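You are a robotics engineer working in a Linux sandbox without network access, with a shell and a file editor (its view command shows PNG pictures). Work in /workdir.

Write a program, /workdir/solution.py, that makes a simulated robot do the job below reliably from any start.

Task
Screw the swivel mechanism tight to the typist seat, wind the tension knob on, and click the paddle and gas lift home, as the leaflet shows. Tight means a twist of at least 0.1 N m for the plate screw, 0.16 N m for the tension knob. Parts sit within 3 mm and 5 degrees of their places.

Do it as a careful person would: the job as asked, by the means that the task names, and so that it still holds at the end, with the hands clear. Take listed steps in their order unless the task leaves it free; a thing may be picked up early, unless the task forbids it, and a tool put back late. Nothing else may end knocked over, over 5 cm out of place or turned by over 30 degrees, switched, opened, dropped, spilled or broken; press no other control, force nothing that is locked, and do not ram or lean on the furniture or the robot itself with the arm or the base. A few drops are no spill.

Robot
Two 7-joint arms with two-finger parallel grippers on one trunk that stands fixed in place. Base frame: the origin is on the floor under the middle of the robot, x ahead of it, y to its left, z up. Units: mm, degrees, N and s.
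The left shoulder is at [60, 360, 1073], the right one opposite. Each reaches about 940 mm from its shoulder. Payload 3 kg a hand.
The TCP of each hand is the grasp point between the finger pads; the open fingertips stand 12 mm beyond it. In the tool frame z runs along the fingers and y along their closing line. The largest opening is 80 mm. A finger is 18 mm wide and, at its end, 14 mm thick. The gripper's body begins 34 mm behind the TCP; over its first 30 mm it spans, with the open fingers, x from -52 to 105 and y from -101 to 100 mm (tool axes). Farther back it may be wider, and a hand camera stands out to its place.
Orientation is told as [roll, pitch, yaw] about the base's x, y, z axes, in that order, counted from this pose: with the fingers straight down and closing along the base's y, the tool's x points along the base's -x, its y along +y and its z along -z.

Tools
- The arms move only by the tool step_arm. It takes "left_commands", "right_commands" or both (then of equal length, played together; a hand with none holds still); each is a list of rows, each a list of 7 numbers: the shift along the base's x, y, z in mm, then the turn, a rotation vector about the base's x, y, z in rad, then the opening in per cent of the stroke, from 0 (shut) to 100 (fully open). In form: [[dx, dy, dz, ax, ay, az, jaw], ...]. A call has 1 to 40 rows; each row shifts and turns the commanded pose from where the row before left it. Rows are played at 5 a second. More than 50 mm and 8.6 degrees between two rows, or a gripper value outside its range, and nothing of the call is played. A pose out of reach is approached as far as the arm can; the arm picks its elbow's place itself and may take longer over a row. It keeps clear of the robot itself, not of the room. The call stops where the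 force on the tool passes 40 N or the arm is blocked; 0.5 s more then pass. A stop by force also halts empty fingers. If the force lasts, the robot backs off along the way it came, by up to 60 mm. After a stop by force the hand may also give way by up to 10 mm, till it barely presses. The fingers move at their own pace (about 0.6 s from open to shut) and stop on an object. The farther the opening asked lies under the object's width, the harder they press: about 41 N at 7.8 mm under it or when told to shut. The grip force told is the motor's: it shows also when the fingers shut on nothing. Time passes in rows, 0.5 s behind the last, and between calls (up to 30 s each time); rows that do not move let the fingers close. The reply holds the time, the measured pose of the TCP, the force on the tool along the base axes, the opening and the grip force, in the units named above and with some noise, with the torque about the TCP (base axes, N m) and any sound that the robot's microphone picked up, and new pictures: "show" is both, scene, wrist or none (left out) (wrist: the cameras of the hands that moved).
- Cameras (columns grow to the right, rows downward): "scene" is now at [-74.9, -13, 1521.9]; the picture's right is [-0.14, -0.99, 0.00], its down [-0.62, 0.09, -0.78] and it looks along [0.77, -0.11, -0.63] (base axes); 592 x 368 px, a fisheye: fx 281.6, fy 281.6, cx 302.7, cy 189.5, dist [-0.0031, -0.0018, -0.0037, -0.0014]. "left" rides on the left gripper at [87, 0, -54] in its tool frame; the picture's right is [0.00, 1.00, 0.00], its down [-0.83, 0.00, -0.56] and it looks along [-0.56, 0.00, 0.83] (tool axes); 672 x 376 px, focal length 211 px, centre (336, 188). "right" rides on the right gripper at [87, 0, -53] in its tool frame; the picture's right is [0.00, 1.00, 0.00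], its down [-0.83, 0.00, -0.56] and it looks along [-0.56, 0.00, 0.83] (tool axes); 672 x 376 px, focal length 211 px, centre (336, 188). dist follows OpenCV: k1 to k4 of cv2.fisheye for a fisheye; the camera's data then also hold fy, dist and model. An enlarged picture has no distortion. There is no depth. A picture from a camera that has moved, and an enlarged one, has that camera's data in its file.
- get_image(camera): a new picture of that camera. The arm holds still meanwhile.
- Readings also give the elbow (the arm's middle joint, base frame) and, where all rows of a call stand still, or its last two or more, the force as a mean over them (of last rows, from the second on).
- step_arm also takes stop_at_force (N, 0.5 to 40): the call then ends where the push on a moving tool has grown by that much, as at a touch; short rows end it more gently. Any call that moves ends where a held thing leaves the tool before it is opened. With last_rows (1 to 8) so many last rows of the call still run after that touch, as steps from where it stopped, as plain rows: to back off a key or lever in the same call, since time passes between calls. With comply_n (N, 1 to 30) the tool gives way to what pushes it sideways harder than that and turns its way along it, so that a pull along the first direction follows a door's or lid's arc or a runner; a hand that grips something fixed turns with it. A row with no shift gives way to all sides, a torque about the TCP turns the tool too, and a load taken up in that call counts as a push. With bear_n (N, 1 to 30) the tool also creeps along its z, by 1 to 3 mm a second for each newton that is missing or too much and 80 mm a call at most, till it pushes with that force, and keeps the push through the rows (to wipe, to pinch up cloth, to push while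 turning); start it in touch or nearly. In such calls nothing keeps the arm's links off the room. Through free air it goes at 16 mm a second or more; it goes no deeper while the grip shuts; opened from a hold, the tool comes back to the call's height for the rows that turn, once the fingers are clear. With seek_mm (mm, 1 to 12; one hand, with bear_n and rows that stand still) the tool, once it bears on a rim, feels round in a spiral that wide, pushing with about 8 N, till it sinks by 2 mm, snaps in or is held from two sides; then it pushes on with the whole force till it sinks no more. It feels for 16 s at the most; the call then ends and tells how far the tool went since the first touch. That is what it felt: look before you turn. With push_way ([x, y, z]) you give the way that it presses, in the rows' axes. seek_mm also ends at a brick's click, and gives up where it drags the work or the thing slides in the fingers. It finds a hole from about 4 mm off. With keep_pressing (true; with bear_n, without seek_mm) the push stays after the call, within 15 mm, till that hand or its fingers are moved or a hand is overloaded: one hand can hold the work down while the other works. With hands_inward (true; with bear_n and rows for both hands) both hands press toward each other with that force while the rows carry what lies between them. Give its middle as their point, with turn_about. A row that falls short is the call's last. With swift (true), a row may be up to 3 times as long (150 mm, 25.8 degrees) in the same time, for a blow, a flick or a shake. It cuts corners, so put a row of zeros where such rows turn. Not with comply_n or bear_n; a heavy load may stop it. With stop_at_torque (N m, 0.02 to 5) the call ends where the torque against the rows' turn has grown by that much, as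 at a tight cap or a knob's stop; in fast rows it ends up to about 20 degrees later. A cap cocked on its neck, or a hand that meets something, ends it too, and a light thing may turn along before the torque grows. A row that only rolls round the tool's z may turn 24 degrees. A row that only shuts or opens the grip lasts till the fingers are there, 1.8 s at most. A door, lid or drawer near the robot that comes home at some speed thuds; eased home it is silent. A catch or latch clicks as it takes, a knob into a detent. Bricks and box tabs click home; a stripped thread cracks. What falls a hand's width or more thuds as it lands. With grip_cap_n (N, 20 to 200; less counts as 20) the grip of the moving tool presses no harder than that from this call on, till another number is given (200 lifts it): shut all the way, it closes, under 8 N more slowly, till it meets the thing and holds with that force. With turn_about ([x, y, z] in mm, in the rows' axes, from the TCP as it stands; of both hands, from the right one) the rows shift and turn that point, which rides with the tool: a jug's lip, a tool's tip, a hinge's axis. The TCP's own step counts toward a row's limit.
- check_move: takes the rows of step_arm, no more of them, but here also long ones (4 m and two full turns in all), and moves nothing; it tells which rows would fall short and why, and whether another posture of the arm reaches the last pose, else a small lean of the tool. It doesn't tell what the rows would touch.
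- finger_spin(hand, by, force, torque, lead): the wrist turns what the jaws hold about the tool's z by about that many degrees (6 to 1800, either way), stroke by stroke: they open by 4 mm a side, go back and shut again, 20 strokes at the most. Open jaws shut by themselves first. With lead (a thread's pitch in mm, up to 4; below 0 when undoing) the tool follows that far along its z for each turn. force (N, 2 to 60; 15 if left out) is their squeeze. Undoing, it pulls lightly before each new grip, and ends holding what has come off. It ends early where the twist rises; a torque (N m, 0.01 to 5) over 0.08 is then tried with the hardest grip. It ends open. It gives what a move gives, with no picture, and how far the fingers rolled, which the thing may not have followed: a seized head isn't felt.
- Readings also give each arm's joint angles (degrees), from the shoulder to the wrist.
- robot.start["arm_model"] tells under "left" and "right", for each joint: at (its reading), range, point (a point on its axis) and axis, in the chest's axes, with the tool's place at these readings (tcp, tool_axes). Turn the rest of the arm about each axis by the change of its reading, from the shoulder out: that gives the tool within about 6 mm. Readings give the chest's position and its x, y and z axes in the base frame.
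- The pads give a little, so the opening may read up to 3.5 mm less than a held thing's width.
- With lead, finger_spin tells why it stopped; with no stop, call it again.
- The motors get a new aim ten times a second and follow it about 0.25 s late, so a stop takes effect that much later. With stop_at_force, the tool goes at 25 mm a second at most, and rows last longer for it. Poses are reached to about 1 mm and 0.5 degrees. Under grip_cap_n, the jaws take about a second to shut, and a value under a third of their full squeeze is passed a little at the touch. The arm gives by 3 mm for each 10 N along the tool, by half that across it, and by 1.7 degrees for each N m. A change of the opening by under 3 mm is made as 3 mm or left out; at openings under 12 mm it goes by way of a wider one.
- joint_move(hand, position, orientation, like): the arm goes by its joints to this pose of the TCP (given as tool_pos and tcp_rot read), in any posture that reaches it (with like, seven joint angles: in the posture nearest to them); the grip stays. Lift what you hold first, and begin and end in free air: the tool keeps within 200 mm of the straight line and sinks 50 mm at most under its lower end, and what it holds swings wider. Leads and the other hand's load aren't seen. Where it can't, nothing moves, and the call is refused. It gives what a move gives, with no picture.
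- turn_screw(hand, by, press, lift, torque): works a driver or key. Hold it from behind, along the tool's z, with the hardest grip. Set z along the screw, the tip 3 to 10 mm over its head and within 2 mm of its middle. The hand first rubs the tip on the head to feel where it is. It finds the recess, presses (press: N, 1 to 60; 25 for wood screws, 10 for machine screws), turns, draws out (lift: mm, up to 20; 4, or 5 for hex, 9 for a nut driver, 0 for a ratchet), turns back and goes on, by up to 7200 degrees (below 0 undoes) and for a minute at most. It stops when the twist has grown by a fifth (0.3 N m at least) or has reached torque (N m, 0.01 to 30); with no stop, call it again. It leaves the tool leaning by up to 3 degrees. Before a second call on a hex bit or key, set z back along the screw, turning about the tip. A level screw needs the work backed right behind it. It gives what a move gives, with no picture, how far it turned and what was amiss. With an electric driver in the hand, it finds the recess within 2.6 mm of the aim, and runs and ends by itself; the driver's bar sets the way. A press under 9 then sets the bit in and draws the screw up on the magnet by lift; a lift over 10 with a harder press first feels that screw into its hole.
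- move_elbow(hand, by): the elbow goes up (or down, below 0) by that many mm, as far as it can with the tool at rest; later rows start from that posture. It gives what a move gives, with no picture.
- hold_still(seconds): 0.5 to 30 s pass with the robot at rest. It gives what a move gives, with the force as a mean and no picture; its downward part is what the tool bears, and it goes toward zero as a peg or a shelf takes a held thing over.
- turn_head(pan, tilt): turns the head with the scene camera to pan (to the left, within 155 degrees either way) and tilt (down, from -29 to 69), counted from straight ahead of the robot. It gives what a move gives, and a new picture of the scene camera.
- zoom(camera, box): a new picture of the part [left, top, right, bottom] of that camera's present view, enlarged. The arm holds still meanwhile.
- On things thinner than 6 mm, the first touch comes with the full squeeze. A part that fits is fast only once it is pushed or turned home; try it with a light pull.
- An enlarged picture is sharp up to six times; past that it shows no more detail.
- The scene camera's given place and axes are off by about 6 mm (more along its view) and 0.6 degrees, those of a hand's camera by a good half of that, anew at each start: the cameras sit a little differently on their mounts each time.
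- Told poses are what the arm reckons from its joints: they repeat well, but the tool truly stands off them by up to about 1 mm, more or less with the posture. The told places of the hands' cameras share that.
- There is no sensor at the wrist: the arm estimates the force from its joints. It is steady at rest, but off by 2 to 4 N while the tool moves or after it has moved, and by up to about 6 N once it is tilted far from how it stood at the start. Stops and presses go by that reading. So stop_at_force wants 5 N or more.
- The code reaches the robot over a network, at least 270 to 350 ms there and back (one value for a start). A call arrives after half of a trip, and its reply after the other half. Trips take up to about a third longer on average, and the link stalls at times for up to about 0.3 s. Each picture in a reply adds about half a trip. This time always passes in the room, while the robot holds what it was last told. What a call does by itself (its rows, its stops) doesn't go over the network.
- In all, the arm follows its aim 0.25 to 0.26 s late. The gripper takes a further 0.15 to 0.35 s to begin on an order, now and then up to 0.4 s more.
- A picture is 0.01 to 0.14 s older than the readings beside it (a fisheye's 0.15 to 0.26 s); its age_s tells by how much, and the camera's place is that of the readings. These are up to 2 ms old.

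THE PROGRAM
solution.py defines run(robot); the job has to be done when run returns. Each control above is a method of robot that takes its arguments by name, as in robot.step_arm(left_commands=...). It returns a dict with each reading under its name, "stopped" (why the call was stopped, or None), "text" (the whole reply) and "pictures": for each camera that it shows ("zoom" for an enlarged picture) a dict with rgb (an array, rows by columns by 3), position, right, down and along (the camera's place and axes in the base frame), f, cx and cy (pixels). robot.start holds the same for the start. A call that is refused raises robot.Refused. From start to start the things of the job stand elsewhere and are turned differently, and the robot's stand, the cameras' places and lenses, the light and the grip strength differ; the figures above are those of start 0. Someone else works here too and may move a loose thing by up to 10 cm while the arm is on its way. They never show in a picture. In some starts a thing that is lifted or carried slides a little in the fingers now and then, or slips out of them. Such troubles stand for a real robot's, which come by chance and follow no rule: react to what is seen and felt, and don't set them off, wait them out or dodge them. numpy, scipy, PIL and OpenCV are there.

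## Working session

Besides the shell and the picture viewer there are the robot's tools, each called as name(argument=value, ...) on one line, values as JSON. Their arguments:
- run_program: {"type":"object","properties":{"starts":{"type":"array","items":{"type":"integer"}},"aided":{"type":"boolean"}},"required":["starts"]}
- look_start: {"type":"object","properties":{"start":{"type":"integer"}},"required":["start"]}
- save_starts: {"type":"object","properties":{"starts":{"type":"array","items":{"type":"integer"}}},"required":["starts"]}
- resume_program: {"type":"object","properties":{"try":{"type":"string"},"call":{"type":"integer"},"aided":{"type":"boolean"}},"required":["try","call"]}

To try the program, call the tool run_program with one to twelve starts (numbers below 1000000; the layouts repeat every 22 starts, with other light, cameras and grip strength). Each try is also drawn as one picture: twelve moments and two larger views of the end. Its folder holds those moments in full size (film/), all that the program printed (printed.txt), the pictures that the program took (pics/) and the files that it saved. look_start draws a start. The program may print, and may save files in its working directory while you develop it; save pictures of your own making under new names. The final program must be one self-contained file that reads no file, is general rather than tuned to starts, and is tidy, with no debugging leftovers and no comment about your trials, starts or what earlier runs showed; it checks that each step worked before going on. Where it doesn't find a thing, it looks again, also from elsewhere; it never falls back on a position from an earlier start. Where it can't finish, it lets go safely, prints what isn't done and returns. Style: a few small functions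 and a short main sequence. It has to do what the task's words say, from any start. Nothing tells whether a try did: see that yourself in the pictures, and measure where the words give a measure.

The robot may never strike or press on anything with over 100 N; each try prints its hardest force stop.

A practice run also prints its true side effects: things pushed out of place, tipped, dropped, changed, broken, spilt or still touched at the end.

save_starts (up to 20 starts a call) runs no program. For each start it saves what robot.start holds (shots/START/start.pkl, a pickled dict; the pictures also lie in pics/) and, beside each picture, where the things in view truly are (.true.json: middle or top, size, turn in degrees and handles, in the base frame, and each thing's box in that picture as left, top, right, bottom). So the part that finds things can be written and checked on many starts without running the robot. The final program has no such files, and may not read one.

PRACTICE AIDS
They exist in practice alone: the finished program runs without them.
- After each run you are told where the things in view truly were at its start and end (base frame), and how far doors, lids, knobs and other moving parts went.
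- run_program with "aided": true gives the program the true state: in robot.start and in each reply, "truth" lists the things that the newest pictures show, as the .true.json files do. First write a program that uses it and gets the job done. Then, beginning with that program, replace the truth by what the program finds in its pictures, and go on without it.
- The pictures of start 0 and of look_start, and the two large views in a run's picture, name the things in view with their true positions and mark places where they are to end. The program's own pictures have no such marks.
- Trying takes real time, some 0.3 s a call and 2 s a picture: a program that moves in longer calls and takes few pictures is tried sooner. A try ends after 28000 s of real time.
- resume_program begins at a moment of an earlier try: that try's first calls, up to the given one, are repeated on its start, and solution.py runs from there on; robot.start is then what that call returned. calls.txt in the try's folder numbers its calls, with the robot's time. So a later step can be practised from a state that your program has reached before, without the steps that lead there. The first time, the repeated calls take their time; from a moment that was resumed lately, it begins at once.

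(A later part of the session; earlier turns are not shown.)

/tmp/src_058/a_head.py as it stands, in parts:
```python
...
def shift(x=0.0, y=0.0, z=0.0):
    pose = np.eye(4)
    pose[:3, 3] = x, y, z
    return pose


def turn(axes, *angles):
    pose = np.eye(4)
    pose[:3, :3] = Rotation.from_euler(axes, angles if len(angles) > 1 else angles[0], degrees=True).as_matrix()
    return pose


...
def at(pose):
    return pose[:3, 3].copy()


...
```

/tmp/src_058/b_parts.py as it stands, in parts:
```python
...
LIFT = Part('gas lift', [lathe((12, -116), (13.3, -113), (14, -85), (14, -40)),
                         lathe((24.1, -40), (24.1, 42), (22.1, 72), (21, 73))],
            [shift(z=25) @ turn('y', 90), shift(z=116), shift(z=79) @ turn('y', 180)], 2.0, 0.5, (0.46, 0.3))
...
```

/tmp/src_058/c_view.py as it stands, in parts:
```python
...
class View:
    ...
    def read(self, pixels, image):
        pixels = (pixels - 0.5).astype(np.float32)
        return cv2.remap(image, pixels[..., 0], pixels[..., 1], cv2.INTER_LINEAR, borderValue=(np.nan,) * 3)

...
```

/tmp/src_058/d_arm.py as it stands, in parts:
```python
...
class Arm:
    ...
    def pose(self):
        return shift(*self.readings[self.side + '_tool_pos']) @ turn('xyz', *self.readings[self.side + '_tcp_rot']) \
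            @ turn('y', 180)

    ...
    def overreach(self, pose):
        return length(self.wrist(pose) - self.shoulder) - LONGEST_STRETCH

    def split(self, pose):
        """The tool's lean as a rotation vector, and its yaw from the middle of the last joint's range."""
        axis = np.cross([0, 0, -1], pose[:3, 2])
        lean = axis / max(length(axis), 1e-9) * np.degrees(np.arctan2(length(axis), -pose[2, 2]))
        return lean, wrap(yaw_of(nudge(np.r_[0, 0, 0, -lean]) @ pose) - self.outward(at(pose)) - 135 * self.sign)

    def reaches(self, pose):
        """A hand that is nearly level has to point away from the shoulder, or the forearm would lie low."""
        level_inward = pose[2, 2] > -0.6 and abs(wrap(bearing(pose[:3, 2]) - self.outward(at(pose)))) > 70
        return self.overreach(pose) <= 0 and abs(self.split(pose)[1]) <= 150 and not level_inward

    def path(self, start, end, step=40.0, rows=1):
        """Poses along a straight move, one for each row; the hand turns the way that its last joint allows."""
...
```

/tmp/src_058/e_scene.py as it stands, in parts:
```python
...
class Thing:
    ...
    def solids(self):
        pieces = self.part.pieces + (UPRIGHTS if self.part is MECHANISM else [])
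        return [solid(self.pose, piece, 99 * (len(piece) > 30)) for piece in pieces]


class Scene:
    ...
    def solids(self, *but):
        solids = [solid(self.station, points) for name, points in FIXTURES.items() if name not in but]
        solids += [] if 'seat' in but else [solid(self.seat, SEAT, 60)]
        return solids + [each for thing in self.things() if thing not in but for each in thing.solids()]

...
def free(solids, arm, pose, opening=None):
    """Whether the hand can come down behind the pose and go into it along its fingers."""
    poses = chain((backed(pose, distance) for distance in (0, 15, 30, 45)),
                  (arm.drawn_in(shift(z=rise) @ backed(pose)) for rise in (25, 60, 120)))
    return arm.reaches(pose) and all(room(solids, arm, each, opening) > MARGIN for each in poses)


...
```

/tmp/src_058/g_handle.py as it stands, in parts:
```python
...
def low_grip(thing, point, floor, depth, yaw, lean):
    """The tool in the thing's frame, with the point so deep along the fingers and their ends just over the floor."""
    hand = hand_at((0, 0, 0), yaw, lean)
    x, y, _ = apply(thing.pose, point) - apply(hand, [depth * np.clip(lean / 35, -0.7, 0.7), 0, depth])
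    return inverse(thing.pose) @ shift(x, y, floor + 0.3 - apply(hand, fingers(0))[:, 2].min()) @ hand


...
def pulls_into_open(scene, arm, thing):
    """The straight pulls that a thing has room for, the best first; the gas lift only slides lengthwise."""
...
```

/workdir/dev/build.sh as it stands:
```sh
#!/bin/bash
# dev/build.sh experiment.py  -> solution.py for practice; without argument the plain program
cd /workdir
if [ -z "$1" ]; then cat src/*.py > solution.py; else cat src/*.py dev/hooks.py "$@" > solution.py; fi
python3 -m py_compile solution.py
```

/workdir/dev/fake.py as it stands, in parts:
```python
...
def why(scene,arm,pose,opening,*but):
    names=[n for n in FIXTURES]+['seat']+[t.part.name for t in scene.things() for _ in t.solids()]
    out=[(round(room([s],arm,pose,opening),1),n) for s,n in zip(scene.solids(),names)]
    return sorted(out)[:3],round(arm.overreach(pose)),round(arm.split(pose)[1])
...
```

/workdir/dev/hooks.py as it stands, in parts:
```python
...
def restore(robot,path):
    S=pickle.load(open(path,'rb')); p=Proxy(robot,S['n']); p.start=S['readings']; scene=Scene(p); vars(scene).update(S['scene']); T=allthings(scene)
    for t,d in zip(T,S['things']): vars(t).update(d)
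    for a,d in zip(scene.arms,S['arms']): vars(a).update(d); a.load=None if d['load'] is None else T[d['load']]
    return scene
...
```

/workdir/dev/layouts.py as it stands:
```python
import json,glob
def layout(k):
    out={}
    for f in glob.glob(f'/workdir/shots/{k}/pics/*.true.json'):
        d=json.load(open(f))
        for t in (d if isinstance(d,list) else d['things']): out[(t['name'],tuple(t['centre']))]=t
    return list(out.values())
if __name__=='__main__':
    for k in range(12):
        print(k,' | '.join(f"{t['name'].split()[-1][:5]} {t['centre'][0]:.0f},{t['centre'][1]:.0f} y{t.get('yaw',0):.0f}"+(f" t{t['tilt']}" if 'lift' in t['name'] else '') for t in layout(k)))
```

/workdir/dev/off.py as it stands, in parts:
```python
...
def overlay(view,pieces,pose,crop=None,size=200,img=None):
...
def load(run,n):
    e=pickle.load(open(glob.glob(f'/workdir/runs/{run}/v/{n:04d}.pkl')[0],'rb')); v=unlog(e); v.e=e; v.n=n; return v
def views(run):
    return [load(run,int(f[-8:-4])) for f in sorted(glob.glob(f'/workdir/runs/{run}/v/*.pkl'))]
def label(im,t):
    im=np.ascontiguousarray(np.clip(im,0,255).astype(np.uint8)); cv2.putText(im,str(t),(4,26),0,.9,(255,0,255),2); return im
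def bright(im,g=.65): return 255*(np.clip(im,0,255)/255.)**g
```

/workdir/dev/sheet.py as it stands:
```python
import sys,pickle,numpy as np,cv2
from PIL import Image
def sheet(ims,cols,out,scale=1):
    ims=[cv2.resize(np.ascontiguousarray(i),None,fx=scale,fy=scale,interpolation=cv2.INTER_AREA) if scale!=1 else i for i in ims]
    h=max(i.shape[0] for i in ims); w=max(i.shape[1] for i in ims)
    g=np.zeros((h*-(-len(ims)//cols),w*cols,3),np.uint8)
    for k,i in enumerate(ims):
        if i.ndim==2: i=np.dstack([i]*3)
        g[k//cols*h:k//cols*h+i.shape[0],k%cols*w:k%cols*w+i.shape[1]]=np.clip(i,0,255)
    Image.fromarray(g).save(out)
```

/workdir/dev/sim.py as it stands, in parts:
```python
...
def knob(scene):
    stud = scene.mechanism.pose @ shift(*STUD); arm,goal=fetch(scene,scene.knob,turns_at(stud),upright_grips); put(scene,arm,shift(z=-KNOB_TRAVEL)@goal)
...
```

View /workdir/runs/058_start76/film.png

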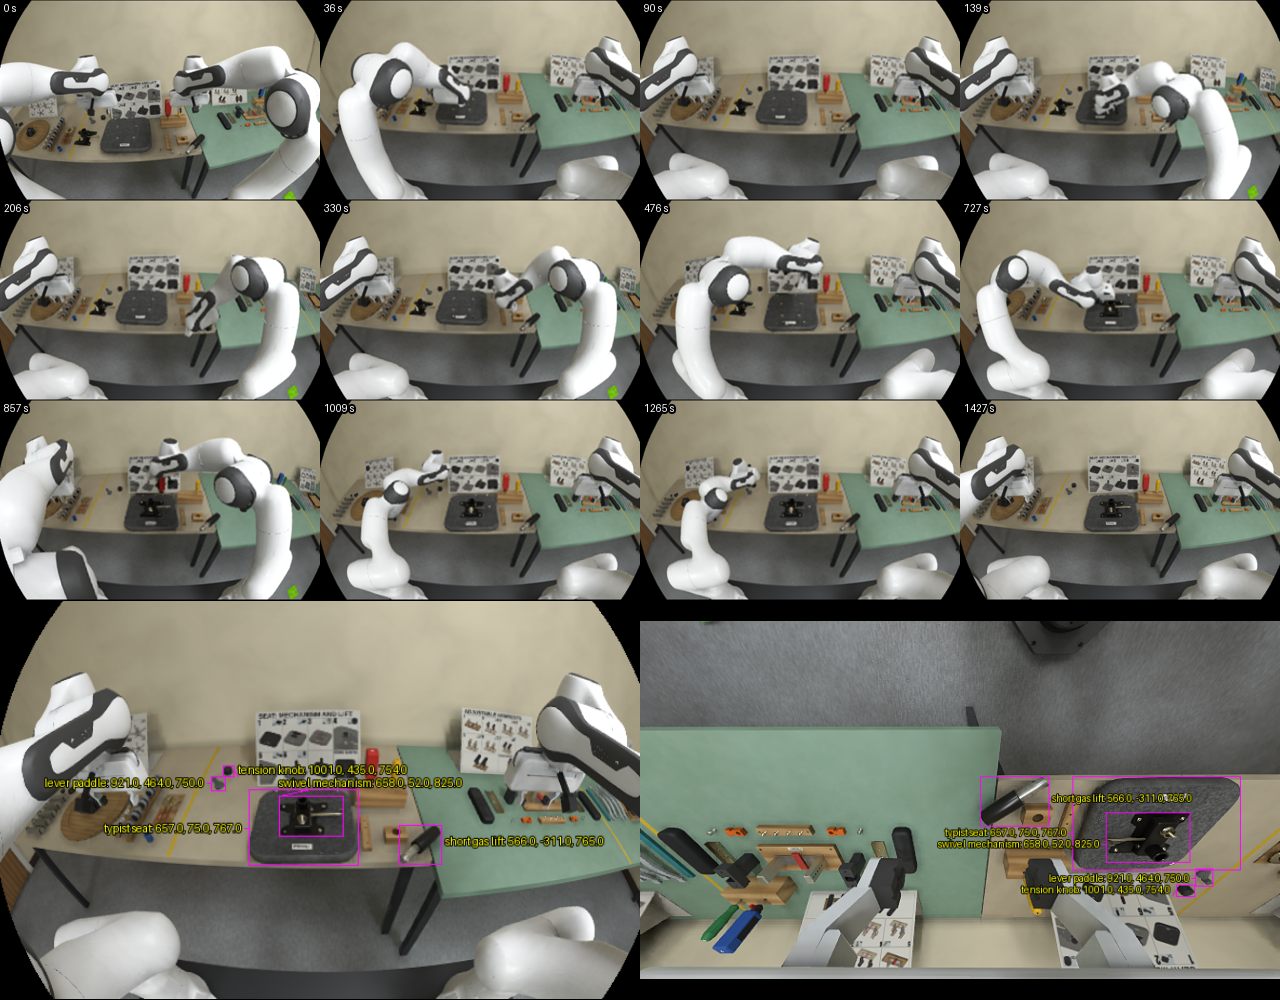

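```bash
cd /workdir; dev/build.sh; cat > /tmp/t76.py <<'E'
exec(open('/workdir/dev/fake.py').read())
scene=restore(None,'/workdir/runs/058_start76/ck_drive_screws.pkl')
scene.knob.pose=shift(1000,435,739.6)
arm=scene.left; print(arm.shoulder, at(scene.station))
k=scene.knob
from collections import Counter
for lean in (-35,-45,-55,-60,-65,-70,-75,45,55,65,75):
  best=[]
  for side in range(0,360,10):
    for rise,depth in ((3,0),(12,8),(12,10),(18,10)):
        g=k.pose@low_grip(k,[0,0,0],739.6+rise,depth,side,lean)
        best.append((round(arm.overreach(g)),side,rise,depth,why(scene,arm,g,58)[0][:2],why(scene,arm,g,58)[2],arm.reaches(g),free(scene.solids(),arm,g,58)))
  best.sort(key=lambda b:(not b[-1],not b[-2],b[0]))
  print(lean,sum(b[-1] for b in best),best[0])
print(pulls_into_open(scene,arm,k))
E
OMP_NUM_THREADS=1 python3 /tmp/t76.py; head -20 dev/off.py | cut -c1-200
```

```text
[  60.1  360.  1073.1] [ 804.16 -161.68  740.1 ]
-35 0 (60, 0, 18, 10, [(np.float64(-11.1), 'leaflet'), (np.float64(8.3), 'knob')], -140, np.False_, np.False_)
-45 0 (49, 0, 18, 10, [(np.float64(8.0), 'leaflet'), (np.float64(8.3), 'knob')], -140, np.False_, np.False_)
-55 0 (47, 20, 18, 10, [(np.float64(-2.8), 'bench'), (np.float64(8.3), 'knob')], -119, np.False_, np.False_)
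-60 0 (47, 20, 18, 10, [(np.float64(-30.0), 'bench'), (np.float64(8.3), 'knob')], -119, np.False_, np.False_)
-65 0 (46, 30, 18, 10, [(np.float64(-51.1), 'bench'), (np.float64(8.3), 'knob')], -109, np.False_, np.False_)
-70 0 (45, 30, 18, 10, [(np.float64(-63.7), 'bench'), (np.float64(8.3), 'knob')], -109, np.False_, np.False_)
-75 0 (45, 30, 18, 10, [(np.float64(-67.6), 'bench'), (np.float64(6.7), 'paddle')], -109, np.False_, np.False_)
45 0 (49, 180, 18, 10, [(np.float64(-0.3), 'paddle'), (np.float64(2.8), 'bench')], 40, np.False_, np.False_)
55 0 (47, 170, 18, 10, [(np.float64(-14.9), 'bench'), (np.float64(-1.0), 'paddle')], 30, np.False_, np.False_)
65 0 (46, 160, 18, 10, [(np.float64(-51.6), 'bench'), (np.float64(6.7), 'paddle')], 20, np.False_, np.False_)
75 0 (45, 160, 18, 10, [(np.float64(-67.3), 'bench'), (np.float64(2.2), 'paddle')], 20, np.False_, np.False_)
[array([-32.34, -13.39,   0.  ]), array([-24.75, -24.75,   0.  ]), array([-35.,   0.,   0.]), array([-32.34,  13.39,   0.  ]), array([-13.39, -32.34,   0.  ]), array([-24.75,  24.75,   0.  ]), array([-13.39,  32.34,   0.  ]), array([ -0., -35.,   0.]), array([ 0., 35.,  0.]), array([ 13.39, -32.34,   0.  ]), array([13.39, 32.34,  0.  ])]
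# offline helpers: loads the sources
import sys,glob,pickle; sys.path.insert(0,'/workdir/dev')
for f in sorted(glob.glob('/workdir/src/*.py')): exec(compile(open(f).read(),f,'exec'))
from sheet import sheet
np.set_printoptions(precision=2, suppress=True, linewidth=200)
def unlog(e):
    v=View.__new__(View); v.rgb=e['rgb'].astype(np.float32); v.f=e['f']; v.centre=e['centre']; v.told=e['told']; v.pose=e['pose']; return v
def overlay(view,pieces,pose,crop=None,size=200,img=None):
    im=(view.rgb if img is None else np.dstack([img]*3) if img.ndim==2 else img).clip(0,255).astype(np.uint8)
    u=view.project(apply(pose,outline(view,pieces,pose,3)[0]))
    if crop:
        c=view.project(at(pose)); s=size/(2*crop*view.f/length(at(pose)-at(view.pose)))
        im=cv2.warpAffine(im,np.array([[s,0,size/2-s*(c[0]-.5)],[0,s,size/2-s*(c[1]-.5)]]),(size,size),flags=cv2.INTER_CUBIC); u=(u-c)*s+size/2+.5
    else: im=im.copy()
    for p in u: cv2.circle(im,(int(p[0]),int(p[1])),0,(255,0,255),-1)
    return im
def load(run,n):
    e=pickle.load(open(glob.glob(f'/workdir/runs/{run}/v/{n:04d}.pkl')[0],'rb')); v=unlog(e); v.e=e; v.n=n; return v
def views(run):
    return [load(run,int(f[-8:-4])) for f in sorted(glob.glob(f'/workdir/runs/{run}/v/*.pkl'))]
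```

```bash
cd /workdir; grep -n -A62 "CHECKPOINT fit_paddle" runs/058_start71/printed.txt | cut -c1-230; grep -n "lift" runs/058_start71/printed.txt | head -20 | cut -c1-200
```

```text
175:CHECKPOINT fit_paddle call 533 clock 1499.0
176- inspect 535 mechanism True [654.7   7.4 794.4] y-92.1 []
177-seat right [654.6   8.  794.4] y-92.0 []
178- inspect 537 gas lift True [ 614.8 -336.4  855.4] y-59.9 []
179- take right gas lift [ 622.2 -332.3  855.4] y-59.9 lean [-0. -0.] cost 0.0 w 46.8 # 545
180-   feel mate # 549 True [-0.1  0.7 14.4] [ 0.1  0.9 -3.5]
181-   #550 step_arm > the right tool went since the first touch: [1.9, -5.4, 0.1]
182-   bear mate 8 [ 683.5    2.1 1029.3] [0.2 3.3 2.6]
183-   #552 step_arm > the right tool went since the first touch: [0.0, -5.5, 0.0]
184-   bear mate 8 [ 683.8   -3.9 1028.8] [ 3.4 -0.4  3.4]
185-  mate gas lift # 553 [  1.1 -10.   -3.5]
186-TROUBLE # 553 mate < mate < sink_lift < fit_lift
187-fit_lift: the gas lift did not go into its place
188- RECOVERED # 560
189- inspect 562 mechanism True [654.4   7.6 794.4] y-92.3 []
190-seat right [654.3   8.2 794.4] y-92.3 []
191- inspect 566 gas lift False [ 622.2 -332.3  855.4] []
192- inspect 572 gas lift False [ 907.2 -419.3  764.4] []
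193- inspect 574 gas lift True [ 529.9 -377.2  818.4] y120.1 []
194-   #577 joint_move > 
195- carried False right gas lift # 614
196-TROUBLE # 618 close_on < drag_by_rod < <genexpr> < draw_out < fetch < sink_lift < fit_lift
197-fit_lift: the fingers met something beside the gas lift
198-   #619 step_arm > heard: thud
199- RECOVERED # 621
200- inspect 623 mechanism True [654.5   7.7 794.4] y-92.0 []
201-seat right [654.4   8.2 794.4] y-92.0 []
202- inspect 625 gas lift True [ 561.9 -353.9  855.4] y120.1 []
203- inspect 632 gas lift False [ 561.9 -353.9  855.4] []
204-TROUBLE # 632 take < pick < fetch < sink_lift < fit_lift
205-fit_lift: the gas lift is no longer where it was
206- RECOVERED # 635
207- inspect 637 mechanism True [654.4   7.6 794.4] y-92.1 []
208-seat right [654.3   8.1 794.4] y-92.1 []
209- inspect 641 gas lift False [ 561.9 -353.9  855.4] []
210- inspect 645 gas lift False [ 600.9 -332.9  855.4] []
211- inspect 647 gas lift False [ 742.9 -420.9  764.4] []
212- inspect 649 gas lift False [ 764.9 -322.9  764.4] []
213- inspect 651 gas lift True [ 588.5 -426.9  764.4] y-178.4 []
214-TROUBLE # 656 close_on < take < pick < fetch < sink_lift < fit_lift
215-fit_lift: the fingers missed the gas lift
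216- RECOVERED # 659
217- inspect 661 mechanism True [654.4   7.5 794.4] y-92.0 []
218-seat right [654.3   8.1 794.4] y-92.0 []
219- inspect 663 gas lift True [ 587.4 -426.3  764.4] y-179.4 []
220-TROUBLE # 668 close_on < take < pick < fetch < sink_lift < fit_lift
221-fit_lift: the fingers missed the gas lift
222- RECOVERED # 671
223- inspect 673 mechanism True [654.7   7.5 794.4] y-92.1 []
224-seat right [654.6   8.  794.4] y-92.0 []
225- inspect 675 gas lift True [ 586.6 -427.5  764.4] y-179.5 []
226-TROUBLE # 680 close_on < take < pick < fetch < sink_lift < fit_lift
227-fit_lift: the fingers missed the gas lift
228- RECOVERED # 683
229- inspect 685 mechanism True [654.9   7.3 794.4] y-92.2 []
230-seat right [654.8   7.9 794.4] y-92.2 []
231- inspect 691 gas lift False [ 571.3 -424.3  764.4] []
232- inspect 695 gas lift False [ 640.3 -201.3  764.4] []
233- inspect 697 gas lift False [ 600.3 -201.3  764.4] []
234- inspect 701 gas lift False [ 614.3 -381.3  855.4] []
235- inspect 703 gas lift True [ 608.8 -389.2  855.4] y-179.0 []
236- inspect 708 gas lift True [ 591.7 -425.1  764.4] y-178.5 []
237-TROUBLE # 708 take < pick < fetch < sink_lift < fit_lift
10: inspect 53 gas lift True [ 529.7 -401.1  764.4] y170.6 []
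37: inspect 154 gas lift True [ 529.7 -401.2  764.4] y170.5 []
38: carried False right gas lift # 154
39: inspect 156 gas lift True [ 529.6 -401.1  764.4] y170.5 []
40: take right gas lift [ 528.1 -400.5  764.4] y170.3 lean [0. 0.] cost 0.0 w 47.8 # 164
42:  mate gas lift # 171 [  0.9  -0.1 -17.5]
43:   bear sink_lift 10 [ 616.2 -336.   870.2] [-0.7 -2.5  2.3]
178: inspect 537 gas lift True [ 614.8 -336.4  855.4] y-59.9 []
179: take right gas lift [ 622.2 -332.3  855.4] y-59.9 lean [-0. -0.] cost 0.0 w 46.8 # 545
185:  mate gas lift # 553 [  1.1 -10.   -3.5]
186:TROUBLE # 553 mate < mate < sink_lift < fit_lift
187:fit_lift: the gas lift did not go into its place
191: inspect 566 gas lift False [ 622.2 -332.3  855.4] []
192: inspect 572 gas lift False [ 907.2 -419.3  764.4] []
193: inspect 574 gas lift True [ 529.9 -377.2  818.4] y120.1 []
195: carried False right gas lift # 614
196:TROUBLE # 618 close_on < drag_by_rod < <genexpr> < draw_out < fetch < sink_lift < fit_lift
197:fit_lift: the fingers met something beside the gas lift
202: inspect 625 gas lift True [ 561.9 -353.9  855.4] y120.1 []
203: inspect 632 gas lift False [ 561.9 -353.9  855.4] []
```

```bash
cd /workdir; cat src/c_view.py
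```

```text
# ---------------------------------------------------------------- pictures

class View:
    """A picture without distortion, with the place of its camera."""

    def __init__(self, picture, mount=np.eye(4)):
        self.rgb = picture['rgb'].astype(np.float32)
        self.f, self.centre = picture['f'], np.array([picture['cx'], picture['cy']])
        self.told = shift(*picture['position'])
        self.told[:3, :3] = Rotation.from_matrix(np.c_[picture['right'], picture['down'], picture['along']]).as_matrix()
        self.pose = self.told @ mount

    def project(self, points):
        seen = (np.asarray(points, float) - at(self.pose)) @ self.pose[:3, :3]
        return self.centre + self.f * seen[..., :2] / np.maximum(seen[..., 2:], 1)

    def cast(self, points, z):
        """Where the lines of sight through the points meet the level z."""
        rays = np.asarray(points, float) - at(self.pose)
        return at(self.pose) + rays * (z - self.pose[2, 3]) / rays[..., 2:]

    def read(self, pixels, image):
        pixels = (pixels - 0.5).astype(np.float32)
        return cv2.remap(image, pixels[..., 0], pixels[..., 1], cv2.INTER_LINEAR, borderValue=(np.nan,) * 3)

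    def plan(self, image, centre, half, step):
        """The image as seen from straight above on the level of centre, and the place of each of its pixels."""
        xs, ys = (np.arange(-h, h + step / 2, step) for h in np.broadcast_to(half, 2))
        grid = centre + np.stack(np.meshgrid(xs, ys, [0], indexing='ij'), -1)[:, :, 0]
        pixel = length(centre - at(self.pose)) / self.f
        return self.read(self.project(grid), blur(image, 0.4 * step / pixel)), grid

    def light(self):
        return np.log(self.rgb.mean(2) + 8)

    def warmth(self):
        """High on brass and wood, middling on the bench, low on black and grey; shadows change it little."""
        logs = np.log(blur(self.rgb, 0.7) + 8)
        return (logs[..., 0] + logs[..., 1]) / 2 - logs[..., 2]

    def shade(self):
        """High on black and grey things, also where they gleam; low on the bench, also in shadow."""
        return -self.light() - 3 * self.warmth()

    def colours(self):
        """Brightness and two hues, scaled so that their edges count alike."""
        logs = np.log(self.rgb + 12)
        return logs @ np.array([[1 / 3, 1.5, 2], [1 / 3, 1.5, -2], [1 / 3, -3, 0]], np.float32)

    def red(self):
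        hue = self.colours()[..., 2]
        return (hue - np.median(hue) > 1.5).astype(np.uint8)

    def gleam(self):
        return (self.rgb.mean(2) / 255) ** 2

    def gold(self):
        return self.rgb[..., 0] * 1.5 - self.rgb[..., 2]


def blur(image, sigma):
    return cv2.GaussianBlur(image, (0, 0), max(sigma, 0.1))


def contrast(image, inside, outside):
    """At each pixel, the mean under one mask less the mean under another."""
    kernel = (inside / inside.sum() - outside / outside.sum()).astype(np.float32)
    return cv2.filter2D(np.nan_to_num(image, nan=np.nanmedian(image)), -1, kernel)


def round_spots(image, step, inside, outside):
    """The contrast between two bands of radii."""
    size = int(outside[1] / step) + 1
    radius = np.hypot(*np.mgrid[-size:size + 1, -size:size + 1]) * step
    return contrast(image, *((radius >= low) & (radius <= high) for low, high in (inside, outside)))


def match_pattern(spots, grid, pattern, yaws):
    """The level pose at which the weakest spot under the pattern is strongest, and that strength."""
    step, best = grid[1, 0, 0] - grid[0, 0, 0], (None, -np.inf)
    for yaw in yaws:
        moves = [np.array([[1, 0, -y], [0, 1, -x]]) for x, y, _ in apply(turn('z', yaw), pattern) / step]
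        weakest = np.min([cv2.warpAffine(spots, move, spots.shape[::-1]) for move in moves], 0)
        if weakest.max() > best[1]:
            best = level(*grid.reshape(-1, 3)[weakest.argmax()], yaw), weakest.max()
    return best


def fit_circle(view, image, centre, radius, window):
    """The centre of a level disc that is brighter in the image than its surround, or None."""
    centre, spokes, wanted = np.array(centre, float), ring(1, 0, count=48), radius
    for reach in (window, window / 2, window / 3):
        radii = radius + np.arange(-reach, reach, 0.05)
        profiles = view.read(view.project(centre + spokes[:, None] * radii[:, None]), image)
        if np.isnan(profiles).any():
            return None
        fall = -np.gradient(cv2.GaussianBlur(profiles, (0, 0), 5, sigmaY=0.01), axis=1)
        edge, terms = radii[fall.argmax(1)], np.c_[spokes[:, :2], np.ones(len(spokes))]
        fit = least_squares(lambda x: terms @ x - edge, [0, 0, radius], loss='cauchy', f_scale=reach / 6)
        centre[:2], radius = centre[:2] + fit.x[:2], fit.x[2]
    return centre if np.median(abs(fit.fun)) < 0.3 and abs(radius - wanted) < 0.9 else None


def fit_level(pattern, points):
    """The level pose that lays the pattern on the points."""
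    cross = (points - points.mean(0)).T @ (pattern - pattern.mean(0))
    spin = turn('z', bearing([cross[0, 0] + cross[1, 1], cross[1, 0] - cross[0, 1]]))
    return shift(*points.mean(0) - apply(spin, pattern.mean(0))) @ spin


def hull(points):
    return cv2.convexHull(points.astype(np.float32), returnPoints=False)[:, 0]


def silhouette(view, pieces, pose, middle, step, size):
    """The part's mask in a plan around middle."""
    mask = np.zeros((2 * size + 1,) * 2, np.float32)
    for piece in pieces:
        flat = (view.cast(apply(pose, piece), middle[2]) - middle)[:, 1::-1] / step + size
        cv2.fillConvexPoly(mask, np.round(flat[hull(flat)] * 16).astype(np.int32), 1, shift=4)
    return mask


def edge_field(image, sigma):
    """Edge directions as complex numbers of twice their angle, whichever side is the brighter."""
    down, across = np.gradient(blur(image, sigma).reshape(*image.shape[:2], -1), axis=(0, 1))
    return np.nan_to_num(((down + 1j * across) ** 2).sum(2))


def match_shape(view, part, poses, reach):
    """Scores and poses, the best first, that fit the edges in the view; the poses given slide on their level."""
    points, step = np.vstack(part.pieces), part.grain
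    placed = apply(poses[0], points)
    middle = np.array([*at(poses[0])[:2], placed[hull(view.project(placed)), 2].mean()])
    size = int(max(length(view.cast(apply(pose, points), middle[2]) - middle).max() for pose in poses) / step) + 5
    image, grid = view.plan(view.colours(), middle, reach + min(size, 200) * step, step)
    field = edge_field(image, 1.2)
    if size > 200 or not field.any():
        return []
    field /= abs(field) + 4 * np.median(abs(field[field != 0])) + 1e-4
    scores = []
    for pose in poses:
        kernel = edge_field(silhouette(view, part.pieces, pose, middle, step, size), 1.2)
        scores.append(sum(cv2.filter2D(take(field), -1, take(kernel), borderType=cv2.BORDER_CONSTANT)
                          for take in (np.real, np.imag)) / abs(kernel).sum())
    best, which = np.max(scores, 0), np.argmax(scores, 0)
    peaks = (best == cv2.dilate(best, np.ones((15, 15)))) & (abs(grid - middle).max(2) <= reach) & (best > 0.2)
    return sorted(((score, shift(*spot - middle) @ poses[k]) for score, spot, k in
                   zip(best[peaks], grid[peaks], which[peaks])), key=lambda match: -match[0])


def shape_in(view, part, pose, reach):
    """Where the part is seen, near a pose and on its level; or None."""
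    found = match_shape(view, part, [pose], reach)
    return at(found[0][1]) if found and found[0][0] > part.sure else None


def circle(radius, sure=0.5):
    return Part('circle', [ring(radius, 0)], [], 0.07 * radius ** 0.5, sure)


def outline(view, pieces, pose, spacing):
    """Points of the part that lie on its outline in the view, and the outward normals there."""
    flats = [view.project(apply(pose, piece)) for piece in pieces]
    hulls = [flat[hull(flat)].astype(np.float32) for flat in flats]
    points, normals = [], []
    for piece, flat in zip(pieces, flats):
        order = hull(flat)
        order = np.r_[order, order[0]]
        run = np.r_[0, np.cumsum(length(np.diff(flat[order], axis=0)))]
        for s in np.arange(spacing / 2, run[-1], spacing):
            k = np.searchsorted(run, s) - 1
            share, (a, b) = (s - run[k]) / (run[k + 1] - run[k]), order[k:k + 2]
            edge = flat[b] - flat[a]
            normal = np.array([edge[1], -edge[0]]) / length(edge)
            probe = tuple(map(float, flat[a] + share * edge + 1.5 * normal))
            if all(cv2.pointPolygonTest(other, probe, False) < 0 for other in hulls):
                points.append(piece[a] + share * (piece[b] - piece[a]))
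                normals.append(normal)
    return np.array(points), np.array(normals)


def edges_near(view, pieces, pose, window, bright):
    """Outline points of the part, their normals, how far along these the view has an edge, and its weight."""
    scale = view.f / length(at(pose) - at(view.pose))
    points, normals = outline(view, pieces, pose, 4)
    pixels, steps = view.project(apply(pose, points)), np.linspace(-window, window, 41) * scale
    image = blur(view.gleam() if bright else view.colours(), window * scale / 8)
    slope = np.nan_to_num(np.gradient(view.read(pixels[:, None] + normals[:, None] * steps[:, None], image), axis=1))
    fall = -slope if bright else length(slope)
    weights = np.sqrt(np.clip(fall.max(1) / max(np.percentile(fall.max(1), 60), 1e-9), 0, 1)) / scale
    return points, normals, (pixels * normals).sum(1) + steps[fall.argmax(1)], weights


def fit_outline(view, pieces, place, stiffness, windows, bright=False):
    """The pose place(x) that fits the edges in the view best; the stiffness holds each part of x near zero."""
    x = np.zeros(len(stiffness))
    for window in windows:
        points, normals, found, weights = edges_near(view, pieces, place(x), window, bright)

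        def misses(x):
            return np.r_[((view.project(apply(place(x), points)) * normals).sum(1) - found) * weights, x * stiffness]
        x = least_squares(misses, x, loss='cauchy', f_scale=window / 5).x
    return place(x)


def darkest(view, poses):
    """Of some poses of the gas lift, the one at which the outline of its black body is the darkest inside."""
    light = view.light()
    middle = cv2.threshold((40 * light).astype(np.uint8), 0, 1, cv2.THRESH_OTSU)[0] / 40
    light = np.clip(light, middle - 0.5, middle + 0.5)
    rims = blur(light, 5) - light

    def score(pose):
        mask, rod_in_front = np.zeros(light.shape, np.uint8), (at(view.pose) - at(pose)) @ pose[:3, 2] < -40
        for piece in (1, 0)[:1 + rod_in_front]:
            flat = view.project(apply(pose, LIFT.pieces[piece] * [0.97, 0.97, 1])) - 0.5
            cv2.fillConvexPoly(mask, (16 * flat[hull(flat)]).astype(np.int32), piece, shift=4)
        return cv2.mean(rims, mask)[0] * cv2.countNonZero(mask)
    return max(poses, key=score)
```

```bash
cd /workdir; cat > /tmp/t71.py <<'E'
exec(open('/workdir/dev/off.py').read())
V={v.n:v for v in views('058_start71') if 536<=v.n<=632}
print([(n,v.e['by'][-2:]) for n,v in V.items()])
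ims=[]
for n,p in ((537,shift(614.8,-336.4,855.4)),(542,shift(622.2,-332.3,855.4)),(541,shift(622.2,-332.3,855.4)),(540,shift(622.2,-332.3,855.4)),(564,shift(622.2,-332.3,855.4)),(566,shift(622.2,-332.3,855.4)),(574,shift(529.9,-377.2,818.4)@turn('y',180)),(625,shift(561.9,-353.9,855.4))):
    if n in V: ims.append(label(overlay(V[n],LIFT.pieces,p,img=bright(V[n]) if 0 else None),str(n)))
sheet(ims,2,'/tmp/a.png',1)
E
sed -n 20,40p dev/off.py | cut -c1-200; python3 /tmp/t71.py
```

```text
    return [load(run,int(f[-8:-4])) for f in sorted(glob.glob(f'/workdir/runs/{run}/v/*.pkl'))]
def label(im,t):
    im=np.ascontiguousarray(np.clip(im,0,255).astype(np.uint8)); cv2.putText(im,str(t),(4,26),0,.9,(255,0,255),2); return im
def bright(im,g=.65): return 255*(np.clip(im,0,255)/255.)**g
[(537, ['glances', 'look']), (540, ['g', 'take']), (562, ['glances', 'look']), (564, ['glances', 'look']), (566, ['glances', 'look']), (568, ['search', 'look']), (570, ['glances', 'look']), (572, ['glances', 'look']), (574, ['glances', 'look']), (623, ['glances', 'look']), (625, ['glances', 'look']), (628, ['g', 'take']), (630, ['glances', 'look']), (632, ['glances', 'look'])]
```

View /tmp/a.png

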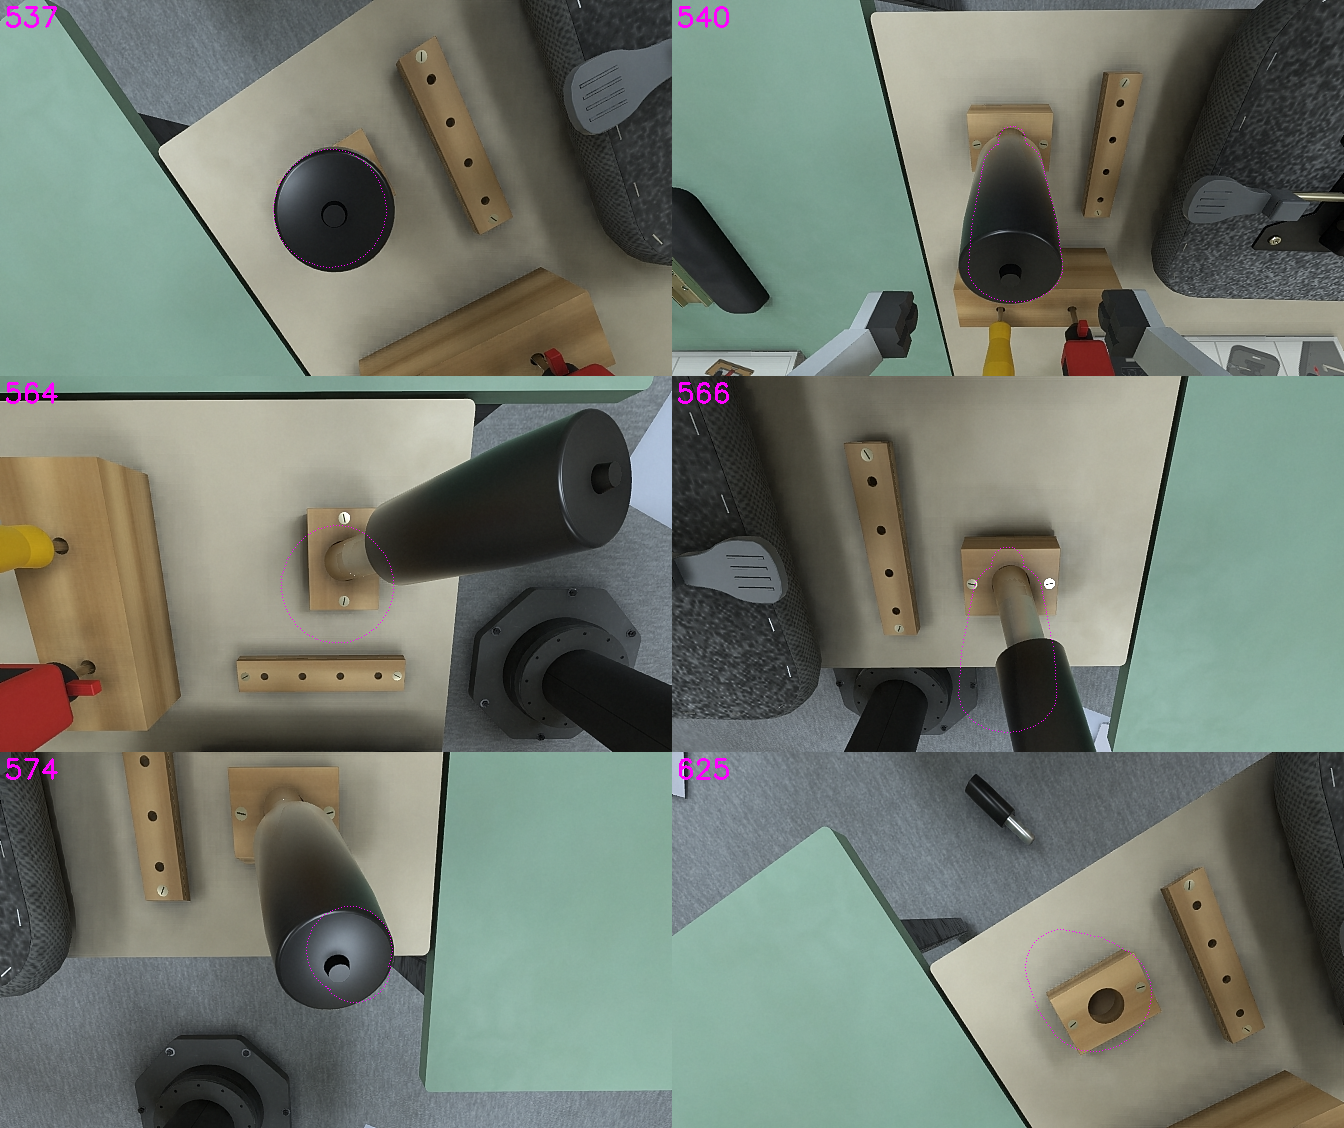

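```bash
cd /workdir; cat > /tmp/t.py <<'E'
import sys; sys.path.insert(0,'/workdir/dev')
from layouts import layout
for k in range(22):
    T={t['name']:t for t in layout(k)}
    l=T['short gas lift']; kn=T['tension knob']['centre']; p=T['lever paddle']['centre']
    import numpy as np
    d=lambda c:round(np.linalg.norm(np.array(c)-[60,360,1073]))
    print(k,l['centre'],l.get('size'),l['tilt'],'| knob',d(kn),'paddle',d(p))
E
python3 /tmp/t.py; grep -h "take right gas lift.*855\|take right gas lift.*85[0-9]\.\|bear sink_lift\|mate gas lift\|inspect.*gas lift True.* 85[0-9]\.[0-9]\]" runs/05[678]*/printed.txt | grep -v "bear sink_lift" | grep -v "mate gas" | cut -c1-120 | head -50
```

```text
0 [786.0, -383.0, 765.0] [50.0, 50.0, 195.0] 91 | knob 861 paddle 825
1 [540.0, -334.0, 765.0] [50.0, 50.0, 195.0] 91 | knob 909 paddle 826
2 [647.0, -422.0, 765.0] [50.0, 50.0, 195.0] 91 | knob 896 paddle 904
3 [718.0, -408.0, 837.0] [50.0, 50.0, 195.0] 0 | knob 873 paddle 902
4 [605.0, -359.0, 765.0] [50.0, 50.0, 195.0] 91 | knob 849 paddle 904
5 [547.0, -404.0, 765.0] [50.0, 50.0, 195.0] 91 | knob 809 paddle 886
6 [672.0, -251.0, 765.0] [50.0, 50.0, 195.0] 91 | knob 876 paddle 907
7 [542.0, -484.0, 765.0] [50.0, 50.0, 195.0] 91 | knob 664 paddle 877
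8 [583.0, -361.0, 765.0] [50.0, 50.0, 195.0] 91 | knob 878 paddle 900
9 [687.0, -305.0, 765.0] [50.0, 50.0, 195.0] 91 | knob 899 paddle 909
10 [566.0, -311.0, 765.0] [50.0, 50.0, 195.0] 91 | knob 941 paddle 925
11 [689.0, -383.0, 765.0] [50.0, 50.0, 195.0] 91 | knob 863 paddle 902
 inspect 53 gas lift True [ 718.7 -407.9  856.4] y-0.0 []
 inspect 604 gas lift True [ 719.  -407.9  856.4] y0.0 []
 take right gas lift [ 718.8 -407.7  856.4] y0.0 lean [-0.  0.] cost 0.0 w 46.2 # 611
 inspect 573 gas lift True [ 615.9 -335.   856.4] y-60.2 []
 take right gas lift [ 620.7 -335.4  856.4] y-60.2 lean [-0.  0.] cost 0.0 w 46.7 # 581
 inspect 53 gas lift True [ 632.7 -392.3  855.9] y0.0 []
 inspect 542 gas lift True [ 632.4 -392.4  855.9] y0.0 []
 take right gas lift [ 633.6 -393.3  855.9] y-0.0 lean [0. 0.] cost 0.0 w 46.3 # 550
 inspect 53 gas lift True [ 718.  -408.4  855.9] y-0.0 []
 inspect 541 gas lift True [ 718.2 -408.6  855.9] y-0.0 []
 inspect 556 gas lift True [ 718.  -408.3  855.9] y0.0 []
 take right gas lift [ 718.  -406.2  855.9] y-0.0 lean [0. 0.] cost 0.6 w 46.4 # 565
 inspect 537 gas lift True [ 614.8 -336.4  855.4] y-59.9 []
 take right gas lift [ 622.2 -332.3  855.4] y-59.9 lean [-0. -0.] cost 0.0 w 46.8 # 545
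 inspect 625 gas lift True [ 561.9 -353.9  855.4] y120.1 []
 inspect 703 gas lift True [ 608.8 -389.2  855.4] y-179.0 []
 inspect 217 gas lift True [ 617.3 -237.6  855.7] y-60.0 []
 inspect 222 gas lift True [ 617.  -235.4  855.7] y-60.0 []
 take right gas lift [ 617.  -235.4  855.7] y-60.0 lean [15.  3.] cost 7.7 w 46.4 # 228
 inspect 651 gas lift True [ 885.6 -218.6  855.7] y-165.0 []
 take right gas lift [ 884.7 -218.9  855.7] y-165.0 lean [ -1. -15.] cost 7.5 w 46.4 # 659Traceback (most recent call last):
  File "/tmp/t.py", line 5, in <module>
    l=T['short gas lift']; kn=T['tension knob']['centre']; p=T['lever paddle']['centre']
      ~^^^^^^^^^^^^^^^^^^
KeyError: 'short gas lift'
```

```bash
cd /workdir; for f in runs/05[5678]*/printed.txt; do awk -v f=$f '/feel mate/{b=""} /feel mate|went since|sank|bear mate/{s=$0; gsub(/ +/," ",s); if (s ~ /feel mate/) {sub(/.*True|.*False/,"",s); sub(/\].*/,"]",s); b=b s} else if (s ~ /went since/) {sub(/.*touch:/,"",s); b=b " seek" s}} /take .* gas lift/{t=$0; sub(/.*\] y/,"",t); z=$0; sub(/\] y.*/,"",z); n=split(z,a," "); tz=a[n]} /mate gas lift/{m=$0; sub(/.*#/,"",m); print substr(f,6,12), "z" tz, b, " => " m}' $f; done | cut -c1-190
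```

```text
056_start45/ z764.8  [-0.4 -0.6 -1.2]  =>  566 [ -0.4  -0.6 -19.2]
056_start46/ z764.8  [-0.7 0.2 19.4] seek [-0.5, 2.6, -27.9] | stopped in row 8 (right hand): it sank and bears again, or is held from two sides; the commanded pose is now the measured one  
056_start47/ z856.4  [ 0. -0.4 0.5]  =>  614 [  0.   -0.4 -17.5]
056_start48/ z765.1  [ 0.8 1.5 -1.5]  =>  643 [  0.8   1.5 -19.5]
056_start49/ z765.4  [ 1. 1. -1.]  =>  172 [  1.   1. -19.]
056_start49/ z856.4  [ 1.1 -0.3 -1.4]  =>  585 [  1.1  -0.3 -19.4]
056_start50/ z764.1  [ 0. -1.1 15.1] seek [-3.9, -1.4, 0.5]  =>  656 [ -3.8  -1.6 -26.7]
056_start52/ z765.  [0. 0.7 0.4]  =>  563 [  0.    0.7 -17.6]
056_start53/ z764.1  [ 0.6 -0.1 -0.5]  =>  571 [  0.6  -0.1 -18.5]
056_start54/ z765.1  [ 0.5 -0.2 20.2] seek [5.6, -1.8, 0.3] seek [-0.5, -6.2, -0.3]  =>  703 [ 4.9 -9.9  1.7]
056_start54/ z765.1  [ 0.7 -0.1 0.2]  =>  728 [  0.7  -0.1 -17.8]
056_start55/ z764.8  [ 0.8 -0.4 -0.7]  =>  558 [  0.8  -0.4 -18.7]
056_start62/ z765.1  [ 0.8 0.5 22.2] seek [-2.0, 7.1, -29.6] | stopped in row 8 (right hand): it sank and bears again, or is held from two sides; the commanded pose is now the measured one  
056_start62/ z765.1  [ 0.1 0.5 -0.9]  =>  697 [  0.1   0.5 -18.9]
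057_start57/ z764.4  [ 0.2 0.2 20.2] seek [3.5, -4.2, -0.7] seek [6.3, -2.5, -0.6]  =>  671 [ 9.5 -7.8  0.9]
057_start57/ z764.4  [0.2 0.3 0.2]  =>  700 [  0.1   0.5 -17.9]
057_start58/ z764.4  [ 0.4 -0.3 0.2]  =>  661 [  0.6   0.1 -17.9]
057_start59/ z855.9  [0.2 0.1 0.1]  =>  557 [ -0.8  -0.1 -18. ]
057_start60/ z764.9  [-0.3 0.2 0. ]  =>  610 [ -0.5   0.3 -17.8]
057_start61/ z764.7  [ 0.1 -0.3 0.2]  =>  622 [ -0.3   0.5 -17.7]
057_start63/ z764.7  [ 0.2 -0.8 0.4]  =>  542 [ -0.3  -0.7 -17.5]
057_start65/ z765.1  [ 0.4 -0.1 -0.2]  =>  550 [  0.6  -0.1 -18.1]
057_start66/ z764.9  [ 0.6 0.3 -0.4]  =>  719 [  0.5   0.1 -18.4]
057_start73/ z764.3  [-0.2 -0.1 0.3]  =>  593 [  0.5   0.2 -17.7]
057_start78/ z764.5  [0.2 0.1 0.5]  =>  801 [ -0.4   0.2 -17.7]
057_start84/ z765.3  [-0. -0.6 -0.4]  =>  520 [  0.6  -1.1 -18.3]
058_start100 z764.7  [ 0.2 -0.3 19.9] seek [3.6, 0.0, -28.0] | stopped in row 8 (right hand): it sank and bears again, or is held from two sides; the commanded pose is now the measured one  
058_start67/ z764.4  [-0. 0.1 0.2]  =>  572 [ -0.3  -0.2 -17.9]
058_start68/ z764.6  [ 0.5 -0.2 20.8] seek [-2.2, 2.2, -28.2] | stopped in row 8 (right hand): it sank and bears again, or is held from two sides; the commanded pose is now the measured one 
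058_start69/ z855.9  [-0.4 0.1 -0.1]  =>  569 [ -0.4  -0.4 -18.2]
058_start70/ z765.3  [0.4 0.3 0.4]  =>  640 [  1.1   0.6 -17.5]
058_start71/ z764.4  [0.8 0.4 0.4]  =>  171 [  0.9  -0.1 -17.5]
058_start71/ z855.4  [-0.1 0.7 14.4] seek [1.9, -5.4, 0.1] seek [0.0, -5.5, 0.0]  =>  553 [  1.1 -10.   -3.5]
058_start72/ z765.1  [ 0.1 0.1 -0.4]  =>  564 [  0.1   0.  -18.4]
058_start74/ z765.9  [ 0.2 -0.1 0.6]  =>  586 [  1.   -0.3 -17.3]
058_start75/ z764.8  [ 0.5 -0. 19.4] seek [6.5, -1.0, -0.3] seek [5.8, 1.0, 0.2]  =>  575 [13.2 -0.7  0.9]
058_start75/ z764.8  [-0.1 0.6 -0.5]  =>  613 [ -0.4   1.3 -18.4]
058_start77/ z764.7  [ 0. 0.4 -0.2]  =>  635 [  0.2   0.5 -18.1]
058_start86/ z764.7  [-0.1 -0.1 20.6] seek [-2.7, -5.6, 0.2] seek [-4.4, -3.6, -0.4]  =>  167 [ -8.4 -10.2   2.7]
058_start86/ z764.7  [ 0. -0. 0.5]  =>  209 [  0.5  -0.1 -17.4]
058_start86/ z855.7  [ 0.2 0. -0.1]  =>  662 [  0.6  -0.1 -18.2]
```

```bash
cd /workdir; cat > /tmp/t.py <<'E'
exec(open('/workdir/dev/off.py').read())
import re
ims=[]
for run in ('056_start46','056_start50','056_start54','056_start62','057_start57','058_start100','058_start68','058_start75','058_start86'):
    txt=open(f'runs/{run}/printed.txt').read()
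    m=[x for x in re.finditer(r'feel mate # (\d+) True \[[^\]]*\].*\n(?:.*\n){0,6}?  mate gas lift # (\d+) \[([^\]]*)\]',txt) if int(x[2])-int(x[1])<7]
    for x in m:
        n=int(x[1]); off=np.array(x[3].split(),float)
        fs=sorted(glob.glob(f'runs/{run}/v/*.pkl')); f=[g for g in fs if int(g[-8:-4])<n][-1]; v=load(run,int(f[-8:-4]))
        T=v.e['tcp']; H=v.e['held']
        print(run,n,v.n,v.e['by'][-1],'off',off,'tool',(off*[1,1,0])@T[:3,:3],'tool z',T[:3,2],'held axis',H[:3,2],at(H))
E
python3 /tmp/t.py
```

```text
056_start46 638 634 check_hold off [ -1.    2.8 -26.5] tool [-0.01 -2.8  -1.  ] tool z [ 1.    0.   -0.01] held axis [ 1.  0. -0.] [-8. -0.  0.]
056_start50 654 651 check_hold off [ -3.8  -1.6 -26.7] tool [-0.32  3.25 -2.52] tool z [ 0.87 -0.48 -0.13] held axis [ 0.99 -0.   -0.12] [-17.87   0.     2.19]
056_start54 699 693 check_hold off [ 4.9 -9.9  1.7] tool [0.07 9.93 4.85] tool z [ 1.    0.01 -0.01] held axis [ 1.  0. -0.] [-8. -0.  0.]
056_start62 624 618 check_hold off [ -1.    6.8 -25.4] tool [-2.13 -5.48 -3.56] tool z [ 0.76 -0.41 -0.51] held axis [ 0.87 -0.   -0.5 ] [-6.93  0.   12.  ]
057_start57 667 658 check_hold off [ 9.5 -7.8  0.9] tool [ 0.09  2.07 12.12] tool z [ 0.87 -0.5  -0.01] held axis [ 1.  0. -0.] [-18.  -0.   0.]
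058_start100 645 641 check_hold off [  3.1   0.1 -24.5] tool [ 0.02 -0.55  3.05] tool z [ 0.99 -0.15 -0.  ] held axis [ 1. -0. -0.] [-8.  0.  8.]
058_start68 624 620 check_hold off [ -1.3   2.5 -25.1] tool [ 0.  -2.5 -1.3] tool z [ 1. -0. -0.] held axis [ 1.  0. -0.] [-8.  0.  0.]
058_start75 571 568 check_hold off [13.2 -0.7  0.9] tool [ 0.05 -5.91 11.82] tool z [ 0.87 -0.49 -0.  ] held axis [ 1. -0. -0.] [-8.  0.  0.]
058_start86 163 159 check_hold off [ -8.4 -10.2   2.7] tool [ 0.28 13.17  1.01] tool z [ 0.69 -0.67 -0.26] held axis [ 0.97  0.   -0.26] [-17.39   0.    12.66]
```

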